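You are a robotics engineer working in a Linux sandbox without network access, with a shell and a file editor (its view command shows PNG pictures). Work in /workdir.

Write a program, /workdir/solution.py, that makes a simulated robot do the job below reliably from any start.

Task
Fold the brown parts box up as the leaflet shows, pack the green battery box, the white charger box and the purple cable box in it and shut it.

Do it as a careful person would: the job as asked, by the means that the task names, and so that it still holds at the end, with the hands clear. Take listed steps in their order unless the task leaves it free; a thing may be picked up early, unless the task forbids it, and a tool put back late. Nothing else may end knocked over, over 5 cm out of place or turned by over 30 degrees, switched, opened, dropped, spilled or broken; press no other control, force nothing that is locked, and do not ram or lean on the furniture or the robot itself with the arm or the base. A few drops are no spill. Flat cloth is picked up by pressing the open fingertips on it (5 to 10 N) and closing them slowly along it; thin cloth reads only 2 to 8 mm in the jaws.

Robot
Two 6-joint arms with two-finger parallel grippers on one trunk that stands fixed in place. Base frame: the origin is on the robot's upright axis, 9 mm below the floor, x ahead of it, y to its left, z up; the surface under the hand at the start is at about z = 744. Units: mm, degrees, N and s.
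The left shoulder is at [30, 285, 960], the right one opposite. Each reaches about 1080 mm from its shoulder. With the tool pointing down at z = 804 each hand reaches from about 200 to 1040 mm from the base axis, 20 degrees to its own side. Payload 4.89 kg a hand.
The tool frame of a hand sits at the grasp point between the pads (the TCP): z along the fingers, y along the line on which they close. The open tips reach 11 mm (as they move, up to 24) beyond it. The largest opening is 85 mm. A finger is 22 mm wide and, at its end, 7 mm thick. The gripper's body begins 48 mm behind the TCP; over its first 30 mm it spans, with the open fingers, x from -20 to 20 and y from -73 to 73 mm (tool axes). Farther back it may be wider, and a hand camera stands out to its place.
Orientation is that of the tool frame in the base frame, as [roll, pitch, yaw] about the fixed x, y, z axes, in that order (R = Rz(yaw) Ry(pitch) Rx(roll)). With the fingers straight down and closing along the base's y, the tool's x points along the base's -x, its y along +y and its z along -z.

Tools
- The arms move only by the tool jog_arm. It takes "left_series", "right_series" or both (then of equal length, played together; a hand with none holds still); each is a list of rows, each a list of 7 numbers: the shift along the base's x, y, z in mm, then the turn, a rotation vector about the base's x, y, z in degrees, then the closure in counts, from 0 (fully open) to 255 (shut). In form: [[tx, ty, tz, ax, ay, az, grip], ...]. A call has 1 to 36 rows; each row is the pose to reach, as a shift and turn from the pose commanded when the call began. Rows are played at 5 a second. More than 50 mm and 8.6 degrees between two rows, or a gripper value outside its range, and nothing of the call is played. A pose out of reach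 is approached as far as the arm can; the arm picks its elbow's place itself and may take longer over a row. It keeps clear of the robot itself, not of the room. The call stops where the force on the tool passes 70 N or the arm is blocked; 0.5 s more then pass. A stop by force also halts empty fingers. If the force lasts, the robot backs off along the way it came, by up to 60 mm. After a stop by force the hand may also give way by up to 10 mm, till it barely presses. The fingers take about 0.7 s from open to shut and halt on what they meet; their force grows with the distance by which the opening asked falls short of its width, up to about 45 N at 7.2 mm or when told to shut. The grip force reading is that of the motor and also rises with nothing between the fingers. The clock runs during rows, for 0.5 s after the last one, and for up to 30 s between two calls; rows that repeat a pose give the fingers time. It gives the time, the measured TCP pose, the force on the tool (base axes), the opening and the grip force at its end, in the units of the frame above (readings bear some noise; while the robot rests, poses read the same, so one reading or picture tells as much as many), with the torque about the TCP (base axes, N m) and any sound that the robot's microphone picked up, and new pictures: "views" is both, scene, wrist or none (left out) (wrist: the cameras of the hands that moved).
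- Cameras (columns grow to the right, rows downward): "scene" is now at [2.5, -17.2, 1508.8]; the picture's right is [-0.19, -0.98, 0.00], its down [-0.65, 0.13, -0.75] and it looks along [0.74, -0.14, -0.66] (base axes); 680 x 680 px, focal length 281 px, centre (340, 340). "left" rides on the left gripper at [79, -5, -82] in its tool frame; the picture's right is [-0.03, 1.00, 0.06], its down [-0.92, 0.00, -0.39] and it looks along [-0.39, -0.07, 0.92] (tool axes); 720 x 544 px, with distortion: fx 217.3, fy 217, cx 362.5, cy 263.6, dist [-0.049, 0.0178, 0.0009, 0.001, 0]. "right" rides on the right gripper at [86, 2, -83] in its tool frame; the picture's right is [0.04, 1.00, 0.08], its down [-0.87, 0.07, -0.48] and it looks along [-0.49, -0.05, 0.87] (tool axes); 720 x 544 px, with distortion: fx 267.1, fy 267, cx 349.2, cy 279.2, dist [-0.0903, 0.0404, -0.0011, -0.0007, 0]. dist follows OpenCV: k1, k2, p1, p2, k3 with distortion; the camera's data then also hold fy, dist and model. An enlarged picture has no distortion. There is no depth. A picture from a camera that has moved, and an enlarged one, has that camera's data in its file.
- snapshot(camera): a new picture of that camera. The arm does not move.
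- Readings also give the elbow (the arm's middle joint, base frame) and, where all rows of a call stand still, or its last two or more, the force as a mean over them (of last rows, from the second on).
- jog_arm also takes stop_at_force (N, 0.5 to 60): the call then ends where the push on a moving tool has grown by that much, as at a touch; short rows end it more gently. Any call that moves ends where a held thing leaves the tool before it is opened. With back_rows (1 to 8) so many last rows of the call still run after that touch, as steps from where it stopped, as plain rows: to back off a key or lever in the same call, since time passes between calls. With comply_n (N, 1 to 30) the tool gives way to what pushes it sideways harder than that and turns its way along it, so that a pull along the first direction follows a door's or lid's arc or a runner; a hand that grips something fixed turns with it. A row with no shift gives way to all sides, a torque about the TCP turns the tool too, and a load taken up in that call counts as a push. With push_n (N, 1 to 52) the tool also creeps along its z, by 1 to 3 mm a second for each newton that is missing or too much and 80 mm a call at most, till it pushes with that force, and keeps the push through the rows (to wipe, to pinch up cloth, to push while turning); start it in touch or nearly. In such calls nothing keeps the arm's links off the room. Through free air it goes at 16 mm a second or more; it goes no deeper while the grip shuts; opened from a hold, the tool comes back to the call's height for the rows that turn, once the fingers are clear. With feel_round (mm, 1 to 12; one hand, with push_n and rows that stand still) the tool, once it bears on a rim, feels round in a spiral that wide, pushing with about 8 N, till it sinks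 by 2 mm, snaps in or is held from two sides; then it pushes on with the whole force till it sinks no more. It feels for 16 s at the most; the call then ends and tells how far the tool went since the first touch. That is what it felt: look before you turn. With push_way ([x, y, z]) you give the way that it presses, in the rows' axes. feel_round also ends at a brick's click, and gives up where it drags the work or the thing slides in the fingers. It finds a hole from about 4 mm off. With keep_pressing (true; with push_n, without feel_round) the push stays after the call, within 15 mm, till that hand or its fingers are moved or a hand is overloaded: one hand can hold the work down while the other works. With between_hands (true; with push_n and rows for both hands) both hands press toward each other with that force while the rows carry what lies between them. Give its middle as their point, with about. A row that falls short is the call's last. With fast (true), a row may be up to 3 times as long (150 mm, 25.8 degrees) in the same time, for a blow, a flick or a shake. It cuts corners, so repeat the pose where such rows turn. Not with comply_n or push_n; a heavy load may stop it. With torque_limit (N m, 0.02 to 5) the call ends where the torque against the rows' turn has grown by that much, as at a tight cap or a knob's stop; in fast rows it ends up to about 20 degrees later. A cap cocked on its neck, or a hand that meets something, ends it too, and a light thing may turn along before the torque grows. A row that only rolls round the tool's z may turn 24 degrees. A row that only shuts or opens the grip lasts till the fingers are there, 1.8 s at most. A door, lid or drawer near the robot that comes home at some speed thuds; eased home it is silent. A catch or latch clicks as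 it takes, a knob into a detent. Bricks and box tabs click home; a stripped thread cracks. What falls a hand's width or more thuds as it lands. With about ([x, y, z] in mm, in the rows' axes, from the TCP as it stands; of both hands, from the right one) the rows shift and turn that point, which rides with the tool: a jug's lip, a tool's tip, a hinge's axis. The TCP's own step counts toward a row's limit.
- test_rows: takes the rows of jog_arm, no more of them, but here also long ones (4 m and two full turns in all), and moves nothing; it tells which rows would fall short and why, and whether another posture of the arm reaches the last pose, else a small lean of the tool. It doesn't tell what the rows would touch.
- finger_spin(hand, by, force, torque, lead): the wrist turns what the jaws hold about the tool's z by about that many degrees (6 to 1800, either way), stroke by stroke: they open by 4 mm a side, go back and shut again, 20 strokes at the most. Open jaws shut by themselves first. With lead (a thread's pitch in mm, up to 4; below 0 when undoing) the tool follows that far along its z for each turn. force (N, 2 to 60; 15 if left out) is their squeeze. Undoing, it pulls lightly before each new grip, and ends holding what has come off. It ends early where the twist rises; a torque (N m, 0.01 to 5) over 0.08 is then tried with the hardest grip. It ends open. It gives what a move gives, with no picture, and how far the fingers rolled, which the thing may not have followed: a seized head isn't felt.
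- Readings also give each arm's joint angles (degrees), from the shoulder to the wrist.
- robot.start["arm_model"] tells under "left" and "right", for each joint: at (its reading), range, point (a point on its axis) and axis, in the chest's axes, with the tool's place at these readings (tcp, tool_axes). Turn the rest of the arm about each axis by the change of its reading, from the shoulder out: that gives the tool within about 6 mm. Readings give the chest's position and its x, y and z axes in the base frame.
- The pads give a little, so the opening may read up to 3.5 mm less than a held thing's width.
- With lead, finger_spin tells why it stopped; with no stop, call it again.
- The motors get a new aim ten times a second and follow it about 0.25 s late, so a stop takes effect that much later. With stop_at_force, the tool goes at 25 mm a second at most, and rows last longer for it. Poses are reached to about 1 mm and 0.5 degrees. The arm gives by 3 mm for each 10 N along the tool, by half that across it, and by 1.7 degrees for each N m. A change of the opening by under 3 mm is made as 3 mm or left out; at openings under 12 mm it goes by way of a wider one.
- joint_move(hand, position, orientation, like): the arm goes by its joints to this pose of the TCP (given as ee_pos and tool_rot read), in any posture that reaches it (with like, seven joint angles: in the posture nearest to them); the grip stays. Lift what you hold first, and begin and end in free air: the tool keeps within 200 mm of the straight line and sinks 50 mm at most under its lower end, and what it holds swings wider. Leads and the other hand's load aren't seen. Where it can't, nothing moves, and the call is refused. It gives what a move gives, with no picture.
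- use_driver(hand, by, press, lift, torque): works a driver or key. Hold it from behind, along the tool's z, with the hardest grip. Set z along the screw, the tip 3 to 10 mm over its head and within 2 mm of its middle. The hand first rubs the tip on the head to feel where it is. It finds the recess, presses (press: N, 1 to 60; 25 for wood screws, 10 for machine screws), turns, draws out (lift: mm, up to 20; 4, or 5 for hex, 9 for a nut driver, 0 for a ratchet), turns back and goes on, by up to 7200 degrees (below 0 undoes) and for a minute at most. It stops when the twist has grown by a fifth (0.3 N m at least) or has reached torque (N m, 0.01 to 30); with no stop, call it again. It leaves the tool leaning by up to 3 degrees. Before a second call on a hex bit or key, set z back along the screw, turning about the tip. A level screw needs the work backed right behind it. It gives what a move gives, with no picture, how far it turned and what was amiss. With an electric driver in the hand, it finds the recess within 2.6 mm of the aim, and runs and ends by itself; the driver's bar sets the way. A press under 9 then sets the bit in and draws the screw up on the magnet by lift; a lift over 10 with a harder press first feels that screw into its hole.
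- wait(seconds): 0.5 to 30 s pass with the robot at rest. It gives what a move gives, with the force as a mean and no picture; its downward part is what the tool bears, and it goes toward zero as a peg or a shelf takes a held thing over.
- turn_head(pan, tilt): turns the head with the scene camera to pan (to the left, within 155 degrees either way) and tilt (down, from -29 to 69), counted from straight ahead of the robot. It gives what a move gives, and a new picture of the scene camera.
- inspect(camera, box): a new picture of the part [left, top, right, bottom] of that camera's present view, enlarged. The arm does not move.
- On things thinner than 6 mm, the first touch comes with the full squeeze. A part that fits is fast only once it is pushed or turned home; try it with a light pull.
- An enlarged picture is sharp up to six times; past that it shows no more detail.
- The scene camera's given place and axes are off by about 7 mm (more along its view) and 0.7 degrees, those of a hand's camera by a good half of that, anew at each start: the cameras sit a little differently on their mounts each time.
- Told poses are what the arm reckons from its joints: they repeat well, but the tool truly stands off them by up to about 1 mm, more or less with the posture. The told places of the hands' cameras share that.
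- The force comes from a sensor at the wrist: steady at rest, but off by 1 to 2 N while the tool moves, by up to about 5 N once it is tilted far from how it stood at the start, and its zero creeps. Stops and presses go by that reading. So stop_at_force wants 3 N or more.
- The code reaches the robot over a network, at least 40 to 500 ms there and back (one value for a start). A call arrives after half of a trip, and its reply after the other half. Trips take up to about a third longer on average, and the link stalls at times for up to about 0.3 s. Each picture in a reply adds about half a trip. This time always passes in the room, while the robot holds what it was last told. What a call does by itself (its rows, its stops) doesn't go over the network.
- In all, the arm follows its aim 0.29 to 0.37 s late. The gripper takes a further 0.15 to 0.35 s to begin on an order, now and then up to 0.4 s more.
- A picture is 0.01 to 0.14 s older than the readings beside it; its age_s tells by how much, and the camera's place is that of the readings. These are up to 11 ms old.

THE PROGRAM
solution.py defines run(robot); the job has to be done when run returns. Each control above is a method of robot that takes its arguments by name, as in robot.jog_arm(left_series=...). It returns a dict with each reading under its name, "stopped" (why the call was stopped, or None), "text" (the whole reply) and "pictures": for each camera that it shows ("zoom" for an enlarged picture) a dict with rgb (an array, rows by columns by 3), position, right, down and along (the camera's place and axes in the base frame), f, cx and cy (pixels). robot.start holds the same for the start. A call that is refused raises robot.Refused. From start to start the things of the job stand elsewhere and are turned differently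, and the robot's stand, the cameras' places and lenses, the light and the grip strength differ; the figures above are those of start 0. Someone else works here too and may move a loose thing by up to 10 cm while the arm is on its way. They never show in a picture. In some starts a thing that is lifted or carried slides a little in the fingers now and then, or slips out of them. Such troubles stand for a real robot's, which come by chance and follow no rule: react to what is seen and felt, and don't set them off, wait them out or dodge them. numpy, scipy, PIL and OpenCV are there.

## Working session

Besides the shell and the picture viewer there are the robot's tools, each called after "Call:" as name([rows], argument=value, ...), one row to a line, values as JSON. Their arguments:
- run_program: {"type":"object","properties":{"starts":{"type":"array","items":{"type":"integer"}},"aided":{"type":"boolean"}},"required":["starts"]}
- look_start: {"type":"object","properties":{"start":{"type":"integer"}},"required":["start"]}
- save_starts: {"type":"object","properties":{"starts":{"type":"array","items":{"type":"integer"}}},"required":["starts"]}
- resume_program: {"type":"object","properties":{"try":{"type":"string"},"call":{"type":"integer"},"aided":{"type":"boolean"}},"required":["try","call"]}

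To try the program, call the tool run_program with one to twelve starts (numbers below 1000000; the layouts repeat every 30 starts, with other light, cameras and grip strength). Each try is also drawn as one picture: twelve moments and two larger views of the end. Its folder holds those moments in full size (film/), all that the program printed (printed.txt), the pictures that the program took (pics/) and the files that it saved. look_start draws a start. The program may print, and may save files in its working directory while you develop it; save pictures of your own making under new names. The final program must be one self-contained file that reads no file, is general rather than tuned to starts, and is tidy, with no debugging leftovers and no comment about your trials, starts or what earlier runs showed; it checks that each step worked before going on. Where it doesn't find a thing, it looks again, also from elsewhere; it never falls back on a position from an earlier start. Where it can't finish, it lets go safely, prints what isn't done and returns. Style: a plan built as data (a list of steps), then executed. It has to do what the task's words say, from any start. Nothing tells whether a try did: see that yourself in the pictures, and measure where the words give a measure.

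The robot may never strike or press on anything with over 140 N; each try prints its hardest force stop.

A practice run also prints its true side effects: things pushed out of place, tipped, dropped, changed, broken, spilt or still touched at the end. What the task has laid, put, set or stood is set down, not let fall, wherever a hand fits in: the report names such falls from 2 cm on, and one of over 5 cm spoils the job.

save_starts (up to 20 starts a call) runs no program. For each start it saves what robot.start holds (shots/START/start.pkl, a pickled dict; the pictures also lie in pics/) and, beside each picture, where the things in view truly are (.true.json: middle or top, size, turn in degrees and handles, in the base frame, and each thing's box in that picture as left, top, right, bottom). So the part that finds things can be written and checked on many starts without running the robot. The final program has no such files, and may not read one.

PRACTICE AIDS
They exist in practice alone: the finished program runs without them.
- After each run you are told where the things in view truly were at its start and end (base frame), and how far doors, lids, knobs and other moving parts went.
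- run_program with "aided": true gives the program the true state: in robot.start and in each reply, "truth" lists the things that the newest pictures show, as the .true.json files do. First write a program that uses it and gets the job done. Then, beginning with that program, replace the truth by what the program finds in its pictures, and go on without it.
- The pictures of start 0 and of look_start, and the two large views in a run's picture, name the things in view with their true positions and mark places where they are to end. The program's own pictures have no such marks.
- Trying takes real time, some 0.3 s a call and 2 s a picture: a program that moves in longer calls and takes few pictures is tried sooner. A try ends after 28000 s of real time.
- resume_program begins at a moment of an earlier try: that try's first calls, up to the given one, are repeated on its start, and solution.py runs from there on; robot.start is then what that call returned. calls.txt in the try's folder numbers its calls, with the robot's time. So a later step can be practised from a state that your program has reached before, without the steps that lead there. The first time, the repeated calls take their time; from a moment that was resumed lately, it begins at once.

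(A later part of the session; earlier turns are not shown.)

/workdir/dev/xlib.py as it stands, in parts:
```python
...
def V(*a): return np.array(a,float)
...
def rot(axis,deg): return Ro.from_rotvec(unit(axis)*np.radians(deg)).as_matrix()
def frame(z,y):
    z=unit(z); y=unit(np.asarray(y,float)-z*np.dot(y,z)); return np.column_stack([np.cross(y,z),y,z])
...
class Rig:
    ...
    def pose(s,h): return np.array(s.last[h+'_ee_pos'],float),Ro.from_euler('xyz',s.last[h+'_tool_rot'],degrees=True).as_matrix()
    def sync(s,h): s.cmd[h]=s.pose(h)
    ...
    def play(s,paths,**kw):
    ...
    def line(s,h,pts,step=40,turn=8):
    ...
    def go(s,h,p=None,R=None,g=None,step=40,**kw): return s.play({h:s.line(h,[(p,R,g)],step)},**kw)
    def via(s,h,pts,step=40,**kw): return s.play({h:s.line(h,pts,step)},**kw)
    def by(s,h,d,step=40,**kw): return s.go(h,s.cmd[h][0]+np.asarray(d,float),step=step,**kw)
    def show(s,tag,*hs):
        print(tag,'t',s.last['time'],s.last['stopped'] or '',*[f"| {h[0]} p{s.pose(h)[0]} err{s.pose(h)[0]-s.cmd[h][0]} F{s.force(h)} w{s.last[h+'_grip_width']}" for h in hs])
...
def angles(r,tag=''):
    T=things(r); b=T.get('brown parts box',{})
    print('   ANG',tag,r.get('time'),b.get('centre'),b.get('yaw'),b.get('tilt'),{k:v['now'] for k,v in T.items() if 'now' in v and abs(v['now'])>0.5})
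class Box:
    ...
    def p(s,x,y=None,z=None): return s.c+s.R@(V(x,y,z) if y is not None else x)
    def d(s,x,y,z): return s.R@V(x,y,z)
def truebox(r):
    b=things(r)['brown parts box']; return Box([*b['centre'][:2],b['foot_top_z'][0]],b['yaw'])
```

```bash
cd /workdir; ls runs/004_start0/pics; cat > dev/e2.py <<'E'
def run(robot):
    g=Rig(robot); B=Box([780,-43,744.2],-168); g.cmd['left']=(g.cmd['left'][0]-V(0,0,3.3),g.cmd['left'][1])
    def look(tag):
        r=robot.inspect(camera='scene',box=[260,300,370,410]); angles(r,tag)
    g.by('left',[0,0,-4]); g.show('press','left')
    g.go('right',B.p(170,50,24.2)); g.show('r low','right')
    g.go('right',B.p(150,50,24.2),step=1,stop_at_force=3); g.show('edge','right'); print(B.R.T@(g.pose('right')[0]-B.c))
    g.by('right',B.d(-1,0,0)); g.show('edge','right')
    q=B.R.T@(g.cmd['right'][0]-B.c); r0=q[0]-7.5-101
    def P(a): a=np.radians(a); return B.p(101+7.5+r0*np.cos(a),50,24.2+r0*np.sin(a))
    g.via('right',[(P(a),) for a in range(2,21,2)]); g.show('20','right'); look('20')
    g.via('right',[(P(a),) for a in range(22,45,2)]); g.show('44','right'); look('44')
    g.by('right',B.d(40,0,0)); g.show('off','right'); look('off')
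E
cat dev/xlib.py dev/e2.py > solution.py
```

```text
000_left.json
000_left.png
000_right.json
000_right.png
000_scene.json
000_scene.png
019_right.json
019_right.png
019_scene.json
019_scene.png
020_zoom.json
020_zoom.png
```

Call:
resume_program(try="004_start0", call=15, aided=true)

```text
start 0: the program ran to its end; ended at 45 s after 10 calls; force stops 0; side effects: order is still touched; picture: runs/005_start0/film.png
truly, at the start (base frame, mm): brown parts box middle [780.0, -43.0, 745.0], turned -168.0 degrees; green battery box middle [773.0, -473.0, 753.0], turned 139.0 degrees; brown parts box inside top [780.0, -44.0, 746.0], turned -168.0 degrees; white charger box middle [879.0, 243.0, 756.0], turned -28.0 degrees; purple cable box middle [957.0, -370.0, 754.0], turned 86.0 degrees; brown parts box right front ear middle [634.0, 35.0, 745.0], turned to -0.0 degrees (shut 90.0, open 0.0); brown parts box inner wall middle [746.0, 116.0, 745.0], turned to -0.0 degrees (shut 90.0, open 0.0); brown parts box wall top middle [752.0, 89.0, 745.0], turned to -0.0 degrees (shut 90.0, open 0.0); brown parts box right lid wing middle [708.0, -274.0, 745.0], turned to 0.0 degrees (shut 90.0, open 0.0); brown parts box front wall middle [758.0, 61.0, 745.0], turned to -0.0 degrees (shut 90.0, open 0.0); brown parts box right side middle [655.0, -69.0, 745.0], turned to 0.0 degrees (shut 90.0, open 0.0); brown parts box lid flap middle [843.0, -342.0, 745.0], turned to 0.0 degrees (shut 90.0, open 0.0); brown parts box right back ear middle [677.0, -172.0, 745.0], turned to 0.0 degrees (shut 90.0, open 0.0); brown parts box lid middle [823.0, -246.0, 745.0], turned to 0.0 degrees (shut 90.0, open 0.0)
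truly, at the end (base frame, mm): brown parts box middle [780.0, -42.0, 745.0], turned -168.0 degrees; green battery box middle [773.0, -473.0, 753.0], turned 139.0 degrees; brown parts box inside top [781.0, -44.0, 746.0], turned -168.0 degrees; white charger box middle [879.0, 243.0, 756.0], turned -28.0 degrees; purple cable box middle [957.0, -370.0, 754.0], turned 86.0 degrees; brown parts box front wall middle [758.0, 61.0, 745.0], turned to 0.0 degrees (shut 90.0, open 0.0); brown parts box right side middle [656.0, -69.0, 746.0], turned to 1.0 degrees (shut 90.0, open 0.0); brown parts box right back ear middle [679.0, -172.0, 746.0], turned to 0.0 degrees (shut 90.0, open 0.0); brown parts box wall top middle [752.0, 89.0, 745.0], turned to -0.0 degrees (shut 90.0, open 0.0); brown parts box inner wall middle [746.0, 116.0, 745.0], turned to -0.0 degrees (shut 90.0, open 0.0); brown parts box left side middle [905.0, -16.0, 745.0], turned to 0.0 degrees (shut 90.0, open 0.0); brown parts box left front ear middle [882.0, 88.0, 745.0], turned to 0.0 degrees (shut 90.0, open 0.0); brown parts box right front ear middle [634.0, 35.0, 746.0], turned to -0.0 degrees (shut 90.0, open 0.0); brown parts box back wall middle [803.0, -146.0, 745.0], turned to 0.0 degrees (shut 90.0, open 0.0); brown parts box right lid wing middle [710.0, -274.0, 745.0], turned to 0.0 degrees (shut 90.0, open 0.0); brown parts box left back ear middle [926.0, -118.0, 745.0], turned to 0.0 degrees (shut 90.0, open 0.0)
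truly, parts that move: brown parts box right front ear turns from 90 (shut) to 0 (open) degrees: -0 at the start, -0 to -0 on the way, -0 at the end; brown parts box inner wall turns from 90 (shut) to 0 (open) degrees: -0 at the start, -0 to -0 on the way, -0 at the end; brown parts box wall top turns from 90 (shut) to 0 (open) degrees: -0 at the start, -0 to -0 on the way, -0 at the end; brown parts box right lid wing turns from 90 (shut) to 0 (open) degrees: 0 at the start, 0 to 0 on the way, 0 at the end; brown parts box front wall turns from 90 (shut) to 0 (open) degrees: -0 at the start, -0 to -0 on the way, 0 at the end; brown parts box right side turns from 90 (shut) to 0 (open) degrees: 0 at the start, 0 to 1 on the way, 1 at the end; brown parts box lid flap turns from 90 (shut) to 0 (open) degrees: 0 at the start, 0 to 0 on the way, 0 at the end; brown parts box right back ear turns from 90 (shut) to 0 (open) degrees: 0 at the start, 0 to 0 on the way, 0 at the end
press t 28.5  | l p[772.2  -3.8 769.1] err[0.  0.  6.8] F[-2.5  0.7 13.9] w0.0
r low t 29.7  | r p[ 623.9 -127.2  768.8] err[-0.2  0.1  0.4] F[0.1 0.2 0.2] w0.0
edge t 33.6 stopped in row 15 (right hand): the force on the tool changed by as much as was asked; the commanded pose now lies on the row's line, as far along as the tool got | r p[ 635.3 -124.9  768.5] err[0. 0. 0.] F[ 0.  -0.2  0. ] w0.0
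[158.6  50.   24.3]
edge t 35.0  | r p[ 636.  -125.2  768.7] err[-0.3 -0.5  0.2] F[-1.  -0.1  0.2] w0.0
20 t 38.1  | r p[ 639.5 -124.   785.2] err[0.3 0.1 0. ] F[ 0.   0.5 -0.2] w0.0
   ANG 20 None [780.0, -42.0, 745.0] -168.0 0 {'right side': 1.0}
44 t 42.2  | r p[ 649.7 -122.3  802.6] err[-0.  -0.5  0.1] F[ 0.1 -0.5 -0.1] w0.0
   ANG 44 None [780.0, -42.0, 745.0] -168.0 0 {'right side': 1.0}
off t 44.3  | r p[ 610.8 -130.6  802.5] err[ 0.2 -0.5  0. ] F[0.5 0.9 0.1] w0.0
   ANG off None [780.0, -42.0, 745.0] -168.0 0 {'right side': 1.0}
```

```bash
cd /workdir; cat >> dev/xlib.py <<'E'
import builtins
_log=open('log.txt','w')
def print(*a,**k): builtins.print(*a,**k,file=_log,flush=True)
E
cat > dev/e3.py <<'E'
def run(robot):
    g=Rig(robot); B=Box([780,-43,744.2],-168)
    def look(tag):
        r=robot.inspect(camera='scene',box=[260,300,370,410]); angles(r,tag)
    RL=frame(B.d(0,0.45,-1),B.d(-1,0,0)); RR=frame(-Z,B.d(1,0,0))
    g.play({'left':g.line('left',[(B.p(0,-20,80),RL,0)]),'right':g.line('right',[(B.p(170,0,120),RR,255)])}); g.show('above','left','right')
    g.go('left',B.p(0,-20,25)); g.go('left',B.p(0,-20,5),step=2,stop_at_force=4); g.show('touch base','left')
    g.by('left',[0,0,-14],step=4); g.show('press','left')
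    g.go('right',B.p(165,-10,24.2)); g.show('r low','right')
    for x in (162,161,160,159,158,157):
        g.go('right',B.p(x,-10,24.2)); g.show(x,'left','right')
    r0=157-7.5-101
    def P(a): a=np.radians(a); return B.p(101+7.5+r0*np.cos(a),-10,24.2+r0*np.sin(a))
    for a in (2,4,6,9,12,16,20):
        g.go('right',P(a)); g.show(a,'left','right')
    look('20')
    g.via('right',[(P(a),) for a in range(22,45,2)]); g.show('44','left','right'); look('44')
    g.by('right',B.d(40,0,0)); g.show('off','right'); look('off')
E
cat dev/xlib.py dev/e3.py > solution.py
```

```text
(no output)
```

Call:
run_program(starts=[0], aided=true)

```text
start 0: the program ran to its end; ended at 35 s after 23 calls; force stops 0; side effects: order is still touched; picture: runs/006_start0/film.png
truly, at the start (base frame, mm): brown parts box middle [780.0, -43.0, 745.0], turned -168.0 degrees; green battery box middle [773.0, -473.0, 753.0], turned 139.0 degrees; brown parts box inside top [780.0, -44.0, 746.0], turned -168.0 degrees; white charger box middle [879.0, 243.0, 756.0], turned -28.0 degrees; purple cable box middle [957.0, -370.0, 754.0], turned 86.0 degrees; brown parts box right front ear middle [634.0, 35.0, 745.0], turned to -0.0 degrees (shut 90.0, open 0.0); brown parts box inner wall middle [746.0, 116.0, 745.0], turned to -0.0 degrees (shut 90.0, open 0.0); brown parts box wall top middle [752.0, 89.0, 745.0], turned to -0.0 degrees (shut 90.0, open 0.0); brown parts box right lid wing middle [708.0, -274.0, 745.0], turned to 0.0 degrees (shut 90.0, open 0.0); brown parts box front wall middle [758.0, 61.0, 745.0], turned to -0.0 degrees (shut 90.0, open 0.0); brown parts box right side middle [655.0, -69.0, 745.0], turned to 0.0 degrees (shut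 90.0, open 0.0); brown parts box lid flap middle [843.0, -342.0, 745.0], turned to 0.0 degrees (shut 90.0, open 0.0); brown parts box right back ear middle [677.0, -172.0, 745.0], turned to 0.0 degrees (shut 90.0, open 0.0); brown parts box lid middle [823.0, -246.0, 745.0], turned to 0.0 degrees (shut 90.0, open 0.0)
truly, at the end (base frame, mm): brown parts box middle [780.0, -43.0, 745.0], turned -168.0 degrees; green battery box middle [773.0, -473.0, 753.0], turned 139.0 degrees; brown parts box inside top [780.0, -44.0, 746.0], turned -168.0 degrees; white charger box middle [879.0, 243.0, 756.0], turned -28.0 degrees; purple cable box middle [957.0, -370.0, 754.0], turned 86.0 degrees; brown parts box right side middle [656.0, -69.0, 745.0], turned to 0.6 degrees (shut 90.0, open 0.0); brown parts box front wall middle [758.0, 61.0, 745.0], turned to 0.0 degrees (shut 90.0, open 0.0); brown parts box wall top middle [752.0, 88.0, 745.0], turned to -0.0 degrees (shut 90.0, open 0.0); brown parts box back wall middle [802.0, -146.0, 745.0], turned to 0.0 degrees (shut 90.0, open 0.0); brown parts box right front ear middle [634.0, 35.0, 745.0], turned to -0.0 degrees (shut 90.0, open 0.0); brown parts box left side middle [904.0, -16.0, 745.0], turned to 0.0 degrees (shut 90.0, open 0.0); brown parts box right back ear middle [678.0, -172.0, 745.0], turned to 0.0 degrees (shut 90.0, open 0.0); brown parts box inner wall middle [746.0, 116.0, 745.0], turned to -0.0 degrees (shut 90.0, open 0.0); brown parts box left front ear middle [882.0, 88.0, 745.0], turned to -0.0 degrees (shut 90.0, open 0.0); brown parts box lid middle [824.0, -246.0, 745.0], turned to -0.0 degrees (shut 90.0, open 0.0); brown parts box right lid wing middle [709.0, -274.0, 745.0], turned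 to 0.0 degrees (shut 90.0, open 0.0)
truly, parts that move: brown parts box right front ear turns from 90 (shut) to 0 (open) degrees: -0 at the start, -0 to -0 on the way, -0 at the end; brown parts box inner wall turns from 90 (shut) to 0 (open) degrees: -0 at the start, -0 to -0 on the way, -0 at the end; brown parts box wall top turns from 90 (shut) to 0 (open) degrees: -0 at the start, -0 to -0 on the way, -0 at the end; brown parts box right lid wing turns from 90 (shut) to 0 (open) degrees: 0 at the start, 0 to 0 on the way, 0 at the end; brown parts box front wall turns from 90 (shut) to 0 (open) degrees: -0 at the start, -0 to -0 on the way, 0 at the end; brown parts box right side turns from 90 (shut) to 0 (open) degrees: 0 at the start, 0 to 3.6 on the way, 0.6 at the end; brown parts box lid flap turns from 90 (shut) to 0 (open) degrees: 0 at the start, 0 to 0 on the way, 0 at the end; brown parts box right back ear turns from 90 (shut) to 0 (open) degrees: 0 at the start, 0 to 0 on the way, 0 at the end
```

```bash
cd /workdir; d=$(ls -d runs/* | tail -1); ls $d $d/pics; cat $d/log.txt | sed 's/stopped in row.*got//'
```

```text
runs/006_start0:
calls.txt
film
film.png
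log.txt
pics
printed.txt
solution.py

runs/006_start0/pics:
000_left.json
000_left.png
000_right.json
000_right.png
000_scene.json
000_scene.png
024_zoom.json
024_zoom.png
026_zoom.json
026_zoom.png
029_zoom.json
029_zoom.png
above t 3.5  | l p[775.7 -22.9 824.2] err[-0.1  0.5  0. ] F[ 1.8 -0.4  0.2] w85.0 | r p[613.2 -77.9 864.3] err[-0.5  0.4  0.1] F[0.  0.3 0.3] w0.0
touch base t 7.2  | l p[776.1 -23.2 761.1] err[0. 0. 0.] F[ 2.  -0.5  1.1] w85.0
press t 9.1  | l p[776.1 -23.  760.4] err[ 0.   0.2 13.3] F[-4.8  1.5 24.4] w85.8
r low t 10.9  | r p[615.9 -67.7 769.1] err[-0.6 -0.2  0.7] F[0.2 0.7 0.6] w0.0
162 t 12.3  | l p[776.2 -23.  760.4] err[ 0.1  0.2 13.3] F[-4.2  1.  24.1] w85.8 | r p[618.7 -67.3 768.9] err[-0.8 -0.4  0.5] F[-0.1  0.4 -0.3] w0.0
161 t 13.8  | l p[776.2 -23.  760.4] err[ 0.1  0.2 13.3] F[-4.   1.3 24.5] w85.8 | r p[619.7 -66.8 769.1] err[-0.7 -0.1  0.7] F[ 0.3  0.2 -0.4] w0.0
160 t 15.0  | l p[776.2 -23.  760.4] err[ 0.1  0.2 13.3] F[-3.9  1.2 24.4] w85.8 | r p[620.6 -66.8 769.6] err[-0.8 -0.3  1.2] F[ 0.6  0.2 -0.3] w0.0
159 t 16.3  | l p[776.3 -23.1 760.4] err[ 0.2  0.1 13.3] F[-3.8  1.1 24.2] w85.8 | r p[621.4 -66.4 769.6] err[-1.  -0.1  1.2] F[-0.1  0.9  0.2] w0.0
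158 t 17.6  | l p[776.3 -23.1 760.4] err[ 0.2  0.1 13.3] F[-4.2  1.3 24.6] w85.8 | r p[622.6 -66.1 769.5] err[-0.8 -0.   1.1] F[0.  0.4 0.1] w0.0
157 t 19.1  | l p[776.4 -23.1 760.4] err[ 0.3  0.1 13.3] F[-3.6  1.1 24.1] w85.8 | r p[622.9 -65.8 769.5] err[-1.5  0.1  1.1] F[-1.3  0.4 -0.4] w0.0
2 t 20.3  | l p[776.4 -23.1 760.4] err[ 0.3  0.1 13.3] F[-3.6  1.1 23.7] w85.8 | r p[623.2 -66.  770.8] err[-1.2 -0.1  0.7] F[-1.9  0.5 -0.7] w0.0
4 t 21.6  | l p[776.4 -23.1 760.4] err[ 0.3  0.1 13.3] F[-3.2  1.3 24. ] w85.8 | r p[623.3 -66.  772.3] err[-1.2 -0.2  0.5] F[-2.1  0.4 -0.4] w0.0
6 t 22.8  | l p[776.5 -23.1 760.4] err[ 0.4  0.1 13.3] F[-3.3  0.8 24.6] w85.8 | r p[623.9 -66.3 774.1] err[-0.7 -0.5  0.6] F[ 0.1  0.5 -0.1] w0.0
9 t 24.1  | l p[776.5 -23.1 760.4] err[ 0.4  0.1 13.3] F[-3.5  0.8 24.1] w85.8 | r p[624.3 -66.4 776.8] err[-0.6 -0.7  0.8] F[-0.1  1.1 -0.4] w0.0
12 t 25.4  | l p[776.5 -23.1 760.4] err[ 0.4  0.1 13.3] F[-3.2  1.  23.8] w85.8 | r p[624.8 -65.8 779.7] err[-0.6 -0.2  1.2] F[-0.4  0.2  0.1] w0.0
16 t 26.6  | l p[776.6 -23.1 760.4] err[ 0.5  0.1 13.3] F[-1.5  0.4 23.9] w85.8 | r p[625.9 -66.1 782.6] err[-0.3 -0.6  0.8] F[-0.3  0.4  0. ] w0.0
20 t 28.0  | l p[776.6 -23.1 760.4] err[ 0.5  0.1 13.3] F[-1.3  0.5 24.5] w85.8 | r p[626.7 -65.2 786.2] err[-0.5  0.1  1.2] F[0.2 1.2 0.1] w0.0
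   ANG 20 None [780.0, -43.0, 745.0] -168.0 0 {'right side': 0.6}
44 t 32.0  | l p[776.6 -23.1 760.4] err[ 0.5  0.1 13.3] F[-1.3  0.4 23.8] w85.8 | r p[636.4 -63.2 803. ] err[-1.3 -0.2  0.9] F[-0.5  0.3  0.1] w0.0
   ANG 44 None [780.0, -43.0, 745.0] -168.0 0 {'right side': 0.6}
off t 33.9  | r p[597.8 -72.  803.1] err[-0.7 -0.7  1. ] F[0.1 0.6 0. ] w0.0
   ANG off None [780.0, -43.0, 745.0] -168.0 0 {'right side': 0.6}
```

```bash
cd /workdir; cat > dev/e4.py <<'E'
def run(robot):
    g=Rig(robot); B=Box([780,-43,744.2],-168)
    def look(tag):
        r=robot.inspect(camera='scene',box=[260,300,370,410]); angles(r,tag)
    def F(tag):
        g.last=robot.wait(seconds=0.5); print(tag,g.last['time'],'Fr',B.R.T@np.array(g.last['right_mean force']).round(2),'err',B.R.T@(g.pose('right')[0]-g.cmd['right'][0]))
    np.set_printoptions(precision=2)
    RL=frame(B.d(0,0.45,-1),B.d(-1,0,0)); RR=frame(-Z,B.d(1,0,0))
    g.play({'left':g.line('left',[(B.p(-20,-20,80),RL,0)]),'right':g.line('right',[(B.p(170,0,120),RR,255)])}); g.show('above','left','right')
    g.go('left',B.p(-20,-20,25)); g.go('left',B.p(-20,-20,5),step=2,stop_at_force=4); g.show('touch base','left')
    g.by('left',[0,0,-14],step=4); g.show('press','left')
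    g.go('right',B.p(165,-10,23.5)); g.show('r low','right')
    for x in (160,157,155,153):
        g.go('right',B.p(x,-10,23.5)); F(x)
    r0=153-7.5-101
    def P(a,r=r0): a=np.radians(a); return B.p(101+7.5+r*np.cos(a),-10,23.5+r*np.sin(a))
    for a in (3,6,10,15,20):
        g.go('right',P(a)); F(a)
    look('20')
    g.via('right',[(P(a),) for a in range(22,31,2)]); F(30); look('30')
    g.via('right',[(P(a),) for a in range(32,45,2)]); F(44); look('44')
    g.by('right',B.d(40,0,0)); F('off'); look('off')
    # push with the finger tip
    RT=frame(B.d(-0.7,0,-1),B.d(1,0,0))
    def Q(a,r=38): a=np.radians(a); return B.p(101+r*np.cos(a),-10,0.75+r*np.sin(a))-RT[:,2]*24+RT[:,1]*7.5
    g.go('right',Q(10,70)+V(0,0,10),RT); g.go('right',Q(14,60)); F('zero')
    g.go('right',Q(18,42))
    a0=18
    for a in (60,90,110,125):
        g.via('right',[(Q(x),) for x in np.linspace(a0,a,8)]); F(('push',a)); look(('push',a))
        a0=max(18,a-60)
        g.via('right',[(Q(x),) for x in np.linspace(a,a0,8)]); F(('rel',a)); look(('rel',a))
    robot.wait(seconds=10); look('10s')
    robot.wait(seconds=30); look('40s')
E
cat dev/xlib.py dev/e4.py > solution.py; cat > dev/log <<'E'
#!/bin/bash
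cd /workdir; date; d=$(ls -d runs/* | tail -1); echo $d; cat $d/log.txt | sed 's/stopped in row.*got//'
E
chmod +x dev/log
```

```text
(no output)
```

Call:
run_program(starts=[0], aided=true)

```text
start 0: the program ran to its end; ended at 137 s after 65 calls; force stops 0; side effects: order is still touched; picture: runs/007_start0/film.png
truly, at the start (base frame, mm): brown parts box middle [780.0, -43.0, 745.0], turned -168.0 degrees; green battery box middle [773.0, -473.0, 753.0], turned 139.0 degrees; brown parts box inside top [780.0, -44.0, 746.0], turned -168.0 degrees; white charger box middle [879.0, 243.0, 756.0], turned -28.0 degrees; purple cable box middle [957.0, -370.0, 754.0], turned 86.0 degrees; brown parts box right front ear middle [634.0, 35.0, 745.0], turned to -0.0 degrees (shut 90.0, open 0.0); brown parts box inner wall middle [746.0, 116.0, 745.0], turned to -0.0 degrees (shut 90.0, open 0.0); brown parts box wall top middle [752.0, 89.0, 745.0], turned to -0.0 degrees (shut 90.0, open 0.0); brown parts box right lid wing middle [708.0, -274.0, 745.0], turned to 0.0 degrees (shut 90.0, open 0.0); brown parts box front wall middle [758.0, 61.0, 745.0], turned to -0.0 degrees (shut 90.0, open 0.0); brown parts box right side middle [655.0, -69.0, 745.0], turned to 0.0 degrees (shut 90.0, open 0.0); brown parts box lid flap middle [843.0, -342.0, 745.0], turned to 0.0 degrees (shut 90.0, open 0.0); brown parts box right back ear middle [677.0, -172.0, 745.0], turned to 0.0 degrees (shut 90.0, open 0.0); brown parts box lid middle [823.0, -246.0, 745.0], turned to 0.0 degrees (shut 90.0, open 0.0)
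truly, at the end (base frame, mm): brown parts box middle [782.0, -43.0, 745.0], turned -168.0 degrees; green battery box middle [773.0, -473.0, 753.0], turned 139.0 degrees; brown parts box inside top [782.0, -44.0, 746.0], turned -168.0 degrees; white charger box middle [879.0, 243.0, 756.0], turned -28.0 degrees; purple cable box middle [957.0, -370.0, 754.0], turned 86.0 degrees; brown parts box right side middle [657.0, -69.0, 745.0], turned to 0.0 degrees (shut 90.0, open 0.0); brown parts box front wall middle [760.0, 61.0, 745.0], turned to 0.0 degrees (shut 90.0, open 0.0); brown parts box left side middle [906.0, -16.0, 745.0], turned to 0.0 degrees (shut 90.0, open 0.0); brown parts box right front ear middle [636.0, 35.0, 745.0], turned to 0.1 degrees (shut 90.0, open 0.0); brown parts box wall top middle [754.0, 88.0, 745.0], turned to -0.0 degrees (shut 90.0, open 0.0); brown parts box right back ear middle [680.0, -172.0, 745.0], turned to 0.0 degrees (shut 90.0, open 0.0); brown parts box back wall middle [804.0, -146.0, 745.0], turned to 0.0 degrees (shut 90.0, open 0.0); brown parts box left front ear middle [884.0, 88.0, 745.0], turned to 0.0 degrees (shut 90.0, open 0.0); brown parts box inner wall middle [748.0, 116.0, 745.0], turned to -0.0 degrees (shut 90.0, open 0.0); brown parts box left back ear middle [927.0, -119.0, 745.0], turned to 0.0 degrees (shut 90.0, open 0.0); brown parts box right lid wing middle [710.0, -274.0, 745.0], turned to 0.0 degrees (shut 90.0, open 0.0)
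truly, parts that move: brown parts box right front ear turns from 90 (shut) to 0 (open) degrees: -0 at the start, -0 to 0.1 on the way, 0.1 at the end; brown parts box inner wall turns from 90 (shut) to 0 (open) degrees: -0 at the start, -0 to -0 on the way, -0 at the end; brown parts box wall top turns from 90 (shut) to 0 (open) degrees: -0 at the start, -0 to -0 on the way, -0 at the end; brown parts box right lid wing turns from 90 (shut) to 0 (open) degrees: 0 at the start, 0 to 0 on the way, 0 at the end; brown parts box front wall turns from 90 (shut) to 0 (open) degrees: -0 at the start, -0 to -0 on the way, 0 at the end; brown parts box right side turns from 90 (shut) to 0 (open) degrees: 0 at the start, 0 to 0 on the way, 0 at the end; brown parts box lid flap turns from 90 (shut) to 0 (open) degrees: 0 at the start, 0 to 0 on the way, 0 at the end; brown parts box right back ear turns from 90 (shut) to 0 (open) degrees: 0 at the start, 0 to 0 on the way, 0 at the end
```

```bash
/workdir/dev/log
```

```text
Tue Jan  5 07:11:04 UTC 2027
runs/007_start0
above t 3.5  | l p[794.9 -18.8 824.4] err[-0.5   0.48  0.2 ] F[ 1.5 -0.1 -0.2] w85.0 | r p[613.5 -77.9 864.4] err[-0.21  0.44  0.2 ] F[0.  0.3 0.1] w0.0
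touch base t 7.4  | l p[795.6 -19.1 761.5] err[0. 0. 0.] F[ 1.3 -0.5  1.8] w85.0
press t 9.3  | l p[795.8 -18.9 760.8] err[ 0.2  0.2 13.3] F[-4.7  0.8 24.2] w85.8
r low t 11.0  | r p[616.  -67.9 768.2] err[-0.53 -0.38  0.5 ] F[0.2 0.8 0.4] w0.0
160 13.6 Fr [-0.01 -0.17 -0.17] err [0.49 0.32 0.7 ]
157 16.3 Fr [ 2.25 -0.53 -0.17] err [1.24 0.29 1.1 ]
155 19.1 Fr [ 6.41 -0.32  1.58] err [2.22 0.3  1.  ]
153 21.8 Fr [ 1.58 -0.15  3.46] err [ 0.02 -0.24  2.2 ]
3 24.5 Fr [-0.27 -0.42 -0.25] err [0.28 0.23 1.07]
6 27.2 Fr [ 0.7  -0.88  0.06] err [0.29 0.37 0.55]
10 29.8 Fr [-0.08 -0.24 -0.28] err [0.27 0.67 1.17]
15 32.5 Fr [-0.39 -0.72 -0.33] err [ 0.04 -0.02  0.58]
20 35.2 Fr [ 0.09 -0.06 -0.3 ] err [0.49 0.44 0.98]
   ANG 20 None [781.0, -42.0, 745.0] -168.0 0 {}
30 39.3 Fr [-0.32 -0.54  0.37] err [ 0.59 -0.11  0.65]
   ANG 30 None [781.0, -42.0, 745.0] -168.0 0 {}
44 44.0 Fr [-0.   -0.25 -0.68] err [ 0.21 -0.38  0.69]
   ANG 44 None [781.0, -42.0, 745.0] -168.0 0 {}
off 47.4 Fr [-0.39 -0.34  0.27] err [0.16 0.02 1.09]
   ANG off None [781.0, -42.0, 745.0] -168.0 0 {}
zero 53.8 Fr [-0.25  0.53  0.75] err [-0.41  0.43  0.37]
('push', 60) 59.2 Fr [-0.63  0.12  1.02] err [0.03 0.29 0.48]
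   ANG ('push', 60) None [781.0, -42.0, 745.0] -168.0 0 {}
('rel', 60) 63.9 Fr [-0.23  0.04  0.91] err [-0.2   0.48  0.45]
   ANG ('rel', 60) None [781.0, -43.0, 745.0] -168.0 0 {}
('push', 90) 68.7 Fr [-0.22  0.36  0.26] err [-0.17  0.39  0.29]
   ANG ('push', 90) None [781.0, -43.0, 745.0] -168.0 0 {}
('rel', 90) 73.5 Fr [-0.49  0.04  0.51] err [-0.31  0.17  0.69]
   ANG ('rel', 90) None [781.0, -43.0, 745.0] -168.0 0 {}
('push', 110) 78.2 Fr [ 0.3   0.03 -0.21] err [-0.49  0.25  0.58]
   ANG ('push', 110) None [781.0, -43.0, 745.0] -168.0 0 {}
('rel', 110) 83.1 Fr [-0.94 -0.12  0.58] err [-0.12  0.09  0.58]
   ANG ('rel', 110) None [781.0, -43.0, 745.0] -168.0 0 {}
('push', 125) 87.8 Fr [-0.47 -0.07  0.95] err [-0.32  0.55  0.16]
   ANG ('push', 125) None [781.0, -43.0, 745.0] -168.0 0 {}
('rel', 125) 92.7 Fr [-0.5   0.31  1.1 ] err [-0.53  0.63  0.45]
   ANG ('rel', 125) None [782.0, -43.0, 745.0] -168.0 0 {}
   ANG 10s None [782.0, -43.0, 745.0] -168.0 0 {}
   ANG 40s None [782.0, -43.0, 745.0] -168.0 0 {}
```

```bash
cd /workdir; cat > dev/e5.py <<'E'
def run(robot):
    g=Rig(robot); B=Box([780,-43,744.2],-168)
    def look(tag):
        r=robot.inspect(camera='scene',box=[250,290,390,430]); angles(r,tag); return r
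    def F(tag):
        g.last=robot.wait(seconds=1); print(tag,g.last['time'],'Fr',B.R.T@np.array(g.last['right_mean force']).round(2),'Fl',B.R.T@np.array(g.last['left_mean force']).round(2))
    np.set_printoptions(precision=2)
    RL=frame(B.d(0,0.45,-1),B.d(-1,0,0)); RR=frame(-Z,B.d(1,0,0))
    g.go('left',B.p(-20,-20,80),RL,0)
    g.go('left',B.p(-20,-20,25)); g.go('left',B.p(-20,-20,5),step=2,stop_at_force=4); g.show('touch base','left')
    g.by('left',[0,0,-4],step=4); g.show('press','left')
    g.go('left',g.cmd['left'][0]+V(-50,0,0),rot(Z,-12)@RL,step=4); g.show('drag','left')
    r=look('drag'); B=truebox(r); B.c[2]=744.2
    g.by('left',[0,0,-6],step=4); g.show('press','left')
    RT=frame(B.d(-1,0,-1),B.d(1,0,0))
    def Q(a,r=38): a=np.radians(a); return B.p(101+r*np.cos(a),20,0.75+r*np.sin(a))-RT[:,2]*24+RT[:,1]*7.5
    RT=frame(B.d(-1,0,-0.6),B.d(1,0,0))
    g.go('right',Q(0,80)+V(0,0,100),RT,255); g.go('right',Q(-8,65)); g.go('right',Q(-5,46),step=2,stop_at_force=4); g.show('under','right'); F('zero')
    a0=-5
    for a in (10,20,30,45,60,90,110,125):
        rr=lambda x: 46 if x<25 else 40
        g.via('right',[(Q(x,rr(x)),) for x in np.linspace(a0,a,8)]); F(('push',a)); look(('push',a))
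        a0=max(-5,a-60)
        g.via('right',[(Q(x,rr(x)),) for x in np.linspace(a,a0,8)]); F(('rel',a)); look(('rel',a))
    robot.wait(seconds=10); look('10s')
    robot.wait(seconds=30); look('40s')
E
cat dev/xlib.py dev/e5.py > solution.py
```

```text
(no output)
```

Call:
run_program(starts=[0], aided=true)

```text
start 0: the program ran to its end; ended at 156 s after 63 calls; force stops 0; side effects: order is still touched; picture: runs/008_start0/film.png
truly, at the start (base frame, mm): brown parts box middle [780.0, -43.0, 745.0], turned -168.0 degrees; green battery box middle [773.0, -473.0, 753.0], turned 139.0 degrees; brown parts box inside top [780.0, -44.0, 746.0], turned -168.0 degrees; white charger box middle [879.0, 243.0, 756.0], turned -28.0 degrees; purple cable box middle [957.0, -370.0, 754.0], turned 86.0 degrees; brown parts box right front ear middle [634.0, 35.0, 745.0], turned to -0.0 degrees (shut 90.0, open 0.0); brown parts box inner wall middle [746.0, 116.0, 745.0], turned to -0.0 degrees (shut 90.0, open 0.0); brown parts box wall top middle [752.0, 89.0, 745.0], turned to -0.0 degrees (shut 90.0, open 0.0); brown parts box right lid wing middle [708.0, -274.0, 745.0], turned to 0.0 degrees (shut 90.0, open 0.0); brown parts box front wall middle [758.0, 61.0, 745.0], turned to -0.0 degrees (shut 90.0, open 0.0); brown parts box right side middle [655.0, -69.0, 745.0], turned to 0.0 degrees (shut 90.0, open 0.0); brown parts box lid flap middle [843.0, -342.0, 745.0], turned to 0.0 degrees (shut 90.0, open 0.0); brown parts box right back ear middle [677.0, -172.0, 745.0], turned to 0.0 degrees (shut 90.0, open 0.0); brown parts box lid middle [823.0, -246.0, 745.0], turned to 0.0 degrees (shut 90.0, open 0.0)
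truly, at the end (base frame, mm): brown parts box middle [750.0, -40.0, 745.0], turned -172.0 degrees; green battery box middle [773.0, -473.0, 753.0], turned 139.0 degrees; brown parts box inside top [750.0, -42.0, 746.0], turned -172.0 degrees; white charger box middle [879.0, 243.0, 756.0], turned -28.0 degrees; purple cable box middle [957.0, -370.0, 754.0], turned 86.0 degrees; brown parts box right side middle [624.0, -58.0, 749.0], turned to 9.5 degrees (shut 90.0, open 0.0); brown parts box front wall middle [735.0, 64.0, 745.0], turned to 0.0 degrees (shut 90.0, open 0.0); brown parts box right back ear middle [639.0, -162.0, 749.0], turned to 0.0 degrees (shut 90.0, open 0.0); brown parts box wall top middle [731.0, 92.0, 745.0], turned to -0.0 degrees (shut 90.0, open 0.0); brown parts box back wall middle [764.0, -145.0, 745.0], turned to 0.0 degrees (shut 90.0, open 0.0); brown parts box left side middle [876.0, -23.0, 745.0], turned to 0.3 degrees (shut 90.0, open 0.0); brown parts box right front ear middle [610.0, 48.0, 749.0], turned to 0.0 degrees (shut 90.0, open 0.0); brown parts box inner wall middle [728.0, 120.0, 745.0], turned to -0.0 degrees (shut 90.0, open 0.0); brown parts box left front ear middle [861.0, 82.0, 745.0], turned to 0.0 degrees (shut 90.0, open 0.0); brown parts box left back ear middle [890.0, -127.0, 745.0], turned to 0.0 degrees (shut 90.0, open 0.0); brown parts box right lid wing middle [662.0, -266.0, 745.0], turned to 0.0 degrees (shut 90.0, open 0.0)
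truly, parts that move: brown parts box right front ear turns from 90 (shut) to 0 (open) degrees: -0 at the start, -0 to -0 on the way, 0 at the end; brown parts box inner wall turns from 90 (shut) to 0 (open) degrees: -0 at the start, -0 to -0 on the way, -0 at the end; brown parts box wall top turns from 90 (shut) to 0 (open) degrees: -0 at the start, -0 to -0 on the way, -0 at the end; brown parts box right lid wing turns from 90 (shut) to 0 (open) degrees: 0 at the start, 0 to 0 on the way, 0 at the end; brown parts box front wall turns from 90 (shut) to 0 (open) degrees: -0 at the start, -0 to -0 on the way, 0 at the end; brown parts box right side turns from 90 (shut) to 0 (open) degrees: 0 at the start, 0 to 23.4 on the way, 9.5 at the end; brown parts box lid flap turns from 90 (shut) to 0 (open) degrees: 0 at the start, 0 to 0 on the way, 0 at the end; brown parts box right back ear turns from 90 (shut) to 0 (open) degrees: 0 at the start, 0 to 0 on the way, 0 at the end
```

```bash
/workdir/dev/log
```

```text
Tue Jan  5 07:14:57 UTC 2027
runs/008_start0
touch base t 7.0  | l p[795.3 -19.  761.2] err[0. 0. 0.] F[ 1.5 -0.5  1.2] w85.0
press t 8.4  | l p[795.3 -19.  760.9] err[0.  0.  3.7] F[ 0.  -0.5  7.4] w85.8
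drag t 12.2  | l p[747.  -19.3 760.7] err[ 1.7 -0.3  3.5] F[ 4.3 -0.5  6.4] w86.4
   ANG drag None [741.0, -42.0, 745.0] -173.0 0 {}
press t 14.3  | l p[747.2 -19.3 760.3] err[ 1.9 -0.3  9.1] F[ 0.4 -0.1 16.8] w86.4
under t 23.8  | r p[571.  -82.9 745.9] err[0. 0. 0.] F[ 0.1 -1.   1.1] w0.0
zero 25.8 Fr [-0.53  0.76  1.07] Fl [-1.58  0.65  2.97]
('push', 10) 30.4 Fr [-0.65  0.97 -0.56] Fl [-2.16  0.67  3.2 ]
   ANG ('push', 10) None [743.0, -42.0, 745.0] -173.0 0 {'right side': 10.1}
('rel', 10) 35.7 Fr [0.71 1.42 1.92] Fl [-2.37  0.75  3.13]
   ANG ('rel', 10) None [743.0, -42.0, 745.0] -173.0 0 {}
('push', 20) 40.9 Fr [ 0.8   0.72 -1.3 ] Fl [-2.32  1.16  3.85]
   ANG ('push', 20) None [743.0, -42.0, 746.0] -173.0 0 {'right side': 17.7}
('rel', 20) 46.3 Fr [-0.18  1.33  1.92] Fl [-2.17  0.8   3.23]
   ANG ('rel', 20) None [743.0, -42.0, 745.0] -173.0 0 {}
('push', 30) 51.6 Fr [ 2.08  1.65 -1.36] Fl [-2.91  0.4   3.44]
   ANG ('push', 30) None [748.0, -41.0, 746.0] -172.0 0 {'right side': 23.4}
('rel', 30) 57.0 Fr [-0.96  1.55  1.23] Fl [-1.79  0.38  3.26]
   ANG ('rel', 30) None [747.0, -41.0, 745.0] -172.0 0 {'right side': 8.7}
('push', 45) 63.2 Fr [-0.37  1.32  1.06] Fl [-1.66  0.35  3.32]
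   ANG ('push', 45) None [747.0, -41.0, 745.0] -172.0 0 {'right side': 8.7}
('rel', 45) 68.5 Fr [-0.17  0.82  0.78] Fl [-1.78  0.31  3.33]
   ANG ('rel', 45) None [747.0, -41.0, 745.0] -172.0 0 {'right side': 8.7}
('push', 60) 73.7 Fr [-0.17  1.06  1.03] Fl [-1.74  0.33  3.27]
   ANG ('push', 60) None [747.0, -41.0, 745.0] -172.0 0 {'right side': 8.7}
('rel', 60) 79.1 Fr [-0.41  0.76  0.82] Fl [-1.73  0.34  3.3 ]
   ANG ('rel', 60) None [747.0, -41.0, 745.0] -172.0 0 {'right side': 6.6}
('push', 90) 84.5 Fr [0.36 0.84 0.7 ] Fl [-1.8   0.24  3.03]
   ANG ('push', 90) None [750.0, -40.0, 745.0] -172.0 0 {'right side': 9.9}
('rel', 90) 90.0 Fr [-0.92  1.15  0.78] Fl [-1.79  0.21  3.02]
   ANG ('rel', 90) None [750.0, -40.0, 745.0] -172.0 0 {'right side': 9.5}
('push', 110) 95.2 Fr [-0.35  1.09  0.52] Fl [-1.78  0.24  3.06]
   ANG ('push', 110) None [750.0, -40.0, 745.0] -172.0 0 {'right side': 9.5}
('rel', 110) 100.6 Fr [-1.38  0.67  0.6 ] Fl [-1.8   0.31  3.05]
   ANG ('rel', 110) None [750.0, -40.0, 745.0] -172.0 0 {'right side': 9.5}
('push', 125) 106.1 Fr [-0.34  0.98  0.4 ] Fl [-1.82  0.37  3.07]
   ANG ('push', 125) None [750.0, -40.0, 745.0] -172.0 0 {'right side': 9.5}
('rel', 125) 111.4 Fr [-0.8   1.01  0.57] Fl [-1.75  0.34  3.06]
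   ANG ('rel', 125) None [750.0, -40.0, 745.0] -172.0 0 {'right side': 9.5}
   ANG 10s None [750.0, -40.0, 745.0] -172.0 0 {'right side': 9.5}
   ANG 40s None [750.0, -40.0, 745.0] -172.0 0 {'right side': 9.5}
```

```bash
cd /workdir; cat > dev/mont.py <<'E'
import sys,glob
from PIL import Image,ImageDraw
# usage: mont.py run pattern-or-indices size cols
run=sys.argv[1]
d=sorted(glob.glob('/workdir/runs/*'))[-1] if run=='-' else glob.glob(f'/workdir/runs/{run}*')[0]
fs=sorted(glob.glob(d+'/'+sys.argv[2]))
if len(sys.argv)>3 and sys.argv[3]!='-': fs=[fs[int(i)] for i in sys.argv[3].split(',')]
w=int(sys.argv[4]) if len(sys.argv)>4 else 400
c=int(sys.argv[5]) if len(sys.argv)>5 else min(len(fs),1200//w)
ims=[]
for f in fs:
    im=Image.open(f).convert('RGB'); im=im.resize((w,int(im.height*w/im.width)),Image.LANCZOS)
    im=im.point(lambda v:int(255*(v/255)**0.75)); ImageDraw.Draw(im).text((3,3),f.split('/')[-1][:-4],fill=(255,255,0)); ims.append(im)
h=max(i.height for i in ims)
W=Image.new('RGB',(w*c,h*((len(ims)+c-1)//c)))
for i,im in enumerate(ims): W.paste(im,((i%c)*w,(i//c)*h))
W.save('/workdir/dev/v.png'); print(d,len(fs),W.size)
E
python3 dev/mont.py - 'pics/*zoom.png' 0,1,5 450 3
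```

```text
/workdir/runs/008_start0 3 (1350, 450)
```

View /workdir/dev/v.png

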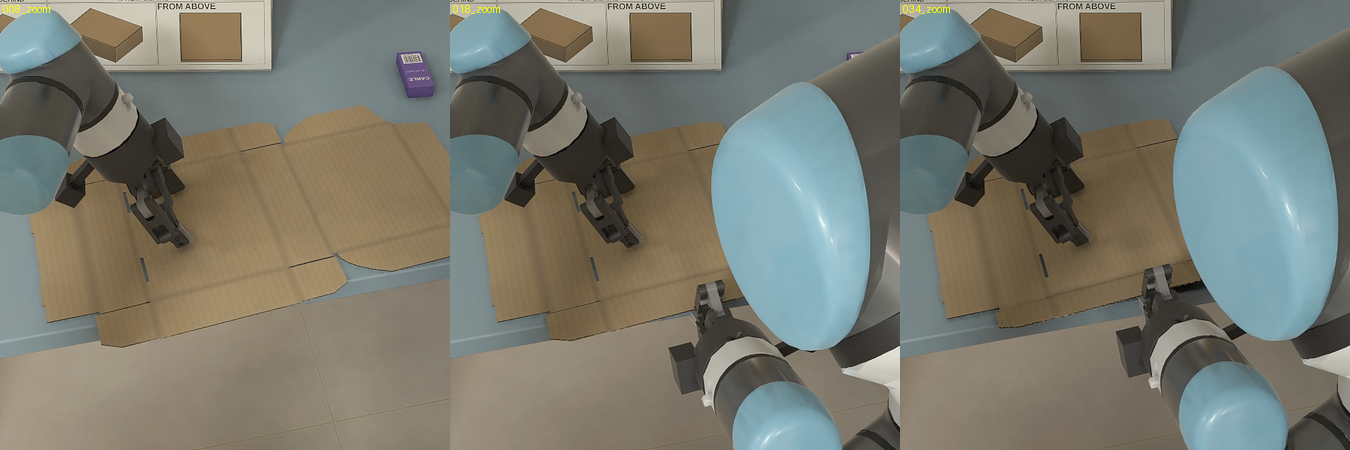

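```bash
cd /workdir; head -12 runs/008_start0/calls.txt | tr '\n' ';'; cat > dev/e6.py <<'E'
def run(robot):
    g=Rig(robot); B=Box([741,-42,744.2],-173)
    def look(tag):
        r=robot.inspect(camera='scene',box=[250,290,390,430]); angles(r,tag); return r
    def F(tag):
        g.last=robot.wait(seconds=0.5); print(tag,g.last['time'],'Fr',B.R.T@np.array(g.last['right_mean force']).round(2),'Fl',B.R.T@np.array(g.last['left_mean force']).round(2))
    np.set_printoptions(precision=1)
    g.cmd['left']=(g.cmd['left'][0]-V(1.9,-.3,9.1),g.cmd['left'][1]); g.grip['left']=0
    g.by('left',[0,0,-8],step=4); g.show('press','left')
    RT=frame(B.d(-1,0,-0.8),B.d(0,1,0))
    if RT[2,0]<0: RT=RT@rot(Z,180)
    print(RT)
    def Q(a,r=38): a=np.radians(a); return B.p(101+r*np.cos(a),-20,r*np.sin(a))-RT[:,2]*24-RT[:,0]*11
    g.go('right',Q(0,80)+V(0,0,100),RT,255); g.show('r','right'); g.go('right',Q(-5,65)); g.go('right',Q(-5,42),step=4); g.show('under','right'); F('zero')
    a0=-5
    for a in (10,20,30,45,60,90,110,125):
        rr=lambda x: 42 if x<25 else 40
        g.via('right',[(Q(x,rr(x)),) for x in np.linspace(a0,a,8)]); F(('push',a)); look(('push',a))
        a0=max(-5,a-60)
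        g.via('right',[(Q(x,rr(x)),) for x in np.linspace(a,a0,8)]); F(('rel',a)); look(('rel',a))
    robot.wait(seconds=10); look('10s')
    # portraits of the hand
    g.by('right',[0,0,150]); g.by('left',[0,0,150]); g.by('left',[0,200,0])
    c=robot.snapshot(camera='scene')['pictures']['scene']
    p=c['position']+c['along']*700
    R=frame(-c['right'],c['down'])
    for k,(Rk,gr) in enumerate([(R,255),(R@rot(Z,90),255),(R@rot(Z,180),0)]):
        try: g.last=robot.joint_move(hand='right',position=list(p-c['right']*80),orientation=list(Ro.from_matrix(Rk).as_euler('xyz',degrees=True)))
        except robot.Refused as e: print(e); continue
        g.sync('right'); g.go('right',g=gr); g.go('right',g=gr)
        r=robot.inspect(camera='scene',box=[275,275,405,405]); print(k,g.last['right_ee_pos'],g.last['right_tool_rot'])
E
cat dev/xlib.py dev/e6.py > solution.py
```

```text
1 3.1 s jog_arm;2 4.6 s jog_arm;3 7.0 s jog_arm;4 8.4 s jog_arm;5 12.2 s jog_arm;6 12.6 s inspect;7 14.3 s jog_arm;8 19.0 s jog_arm;9 20.7 s jog_arm;10 23.8 s jog_arm;11 25.8 s wait;12 28.5 s jog_arm;
```

Call:
resume_program(try="008_start0", call=7, aided=true)

```text
start 0: the program ran to its end; ended at 147 s after 71 calls; force stops 0; side effects: none; picture: runs/009_start0/film.png
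truly, at the start (base frame, mm): brown parts box middle [780.0, -43.0, 745.0], turned -168.0 degrees; green battery box middle [773.0, -473.0, 753.0], turned 139.0 degrees; brown parts box inside top [780.0, -44.0, 746.0], turned -168.0 degrees; white charger box middle [879.0, 243.0, 756.0], turned -28.0 degrees; purple cable box middle [957.0, -370.0, 754.0], turned 86.0 degrees; brown parts box right front ear middle [634.0, 35.0, 745.0], turned to -0.0 degrees (shut 90.0, open 0.0); brown parts box inner wall middle [746.0, 116.0, 745.0], turned to -0.0 degrees (shut 90.0, open 0.0); brown parts box wall top middle [752.0, 89.0, 745.0], turned to -0.0 degrees (shut 90.0, open 0.0); brown parts box right lid wing middle [708.0, -274.0, 745.0], turned to 0.0 degrees (shut 90.0, open 0.0); brown parts box front wall middle [758.0, 61.0, 745.0], turned to -0.0 degrees (shut 90.0, open 0.0); brown parts box right side middle [655.0, -69.0, 745.0], turned to 0.0 degrees (shut 90.0, open 0.0); brown parts box lid flap middle [843.0, -342.0, 745.0], turned to 0.0 degrees (shut 90.0, open 0.0); brown parts box right back ear middle [677.0, -172.0, 745.0], turned to 0.0 degrees (shut 90.0, open 0.0); brown parts box lid middle [823.0, -246.0, 745.0], turned to 0.0 degrees (shut 90.0, open 0.0)
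truly, at the end (base frame, mm): brown parts box middle [741.0, -42.0, 745.0], turned -173.0 degrees; green battery box middle [773.0, -473.0, 753.0], turned 139.0 degrees; brown parts box inside top [741.0, -43.0, 746.0], turned -173.0 degrees; white charger box middle [879.0, 243.0, 756.0], turned -28.0 degrees; purple cable box middle [957.0, -370.0, 754.0], turned 86.0 degrees; brown parts box inner wall middle [722.0, 119.0, 745.0], turned to -0.0 degrees (shut 90.0, open 0.0); brown parts box wall top middle [725.0, 91.0, 745.0], turned to -0.0 degrees (shut 90.0, open 0.0); brown parts box front wall middle [728.0, 63.0, 745.0], turned to 0.0 degrees (shut 90.0, open 0.0); brown parts box left front ear middle [854.0, 79.0, 745.0], turned to 0.0 degrees (shut 90.0, open 0.0); brown parts box right front ear middle [602.0, 48.0, 745.0], turned to 0.0 degrees (shut 90.0, open 0.0); brown parts box left side middle [867.0, -27.0, 745.0], turned to 0.0 degrees (shut 90.0, open 0.0); brown parts box right side middle [615.0, -58.0, 745.0], turned to 0.0 degrees (shut 90.0, open 0.0); brown parts box right back ear middle [628.0, -162.0, 745.0], turned to 0.0 degrees (shut 90.0, open 0.0); brown parts box back wall middle [754.0, -147.0, 745.0], turned to -0.0 degrees (shut 90.0, open 0.0); brown parts box left back ear middle [880.0, -131.0, 745.0], turned to 0.0 degrees (shut 90.0, open 0.0); alcohol spray bottle middle [1014.0, 416.0, 848.0], turned 13.0 degrees
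truly, parts that move: brown parts box right front ear turns from 90 (shut) to 0 (open) degrees: -0 at the start, -0 to -0 on the way, 0 at the end; brown parts box inner wall turns from 90 (shut) to 0 (open) degrees: -0 at the start, -0 to -0 on the way, -0 at the end; brown parts box wall top turns from 90 (shut) to 0 (open) degrees: -0 at the start, -0 to -0 on the way, -0 at the end; brown parts box right lid wing turns from 90 (shut) to 0 (open) degrees: 0 at the start, 0 to 0 on the way, 0 at the end; brown parts box front wall turns from 90 (shut) to 0 (open) degrees: -0 at the start, -0 to -0 on the way, 0 at the end; brown parts box right side turns from 90 (shut) to 0 (open) degrees: 0 at the start, 0 to 0 on the way, 0 at the end; brown parts box lid flap turns from 90 (shut) to 0 (open) degrees: 0 at the start, 0 to 0 on the way, 0 at the end; brown parts box right back ear turns from 90 (shut) to 0 (open) degrees: 0 at the start, 0 to 0 on the way, 0 at the end
```

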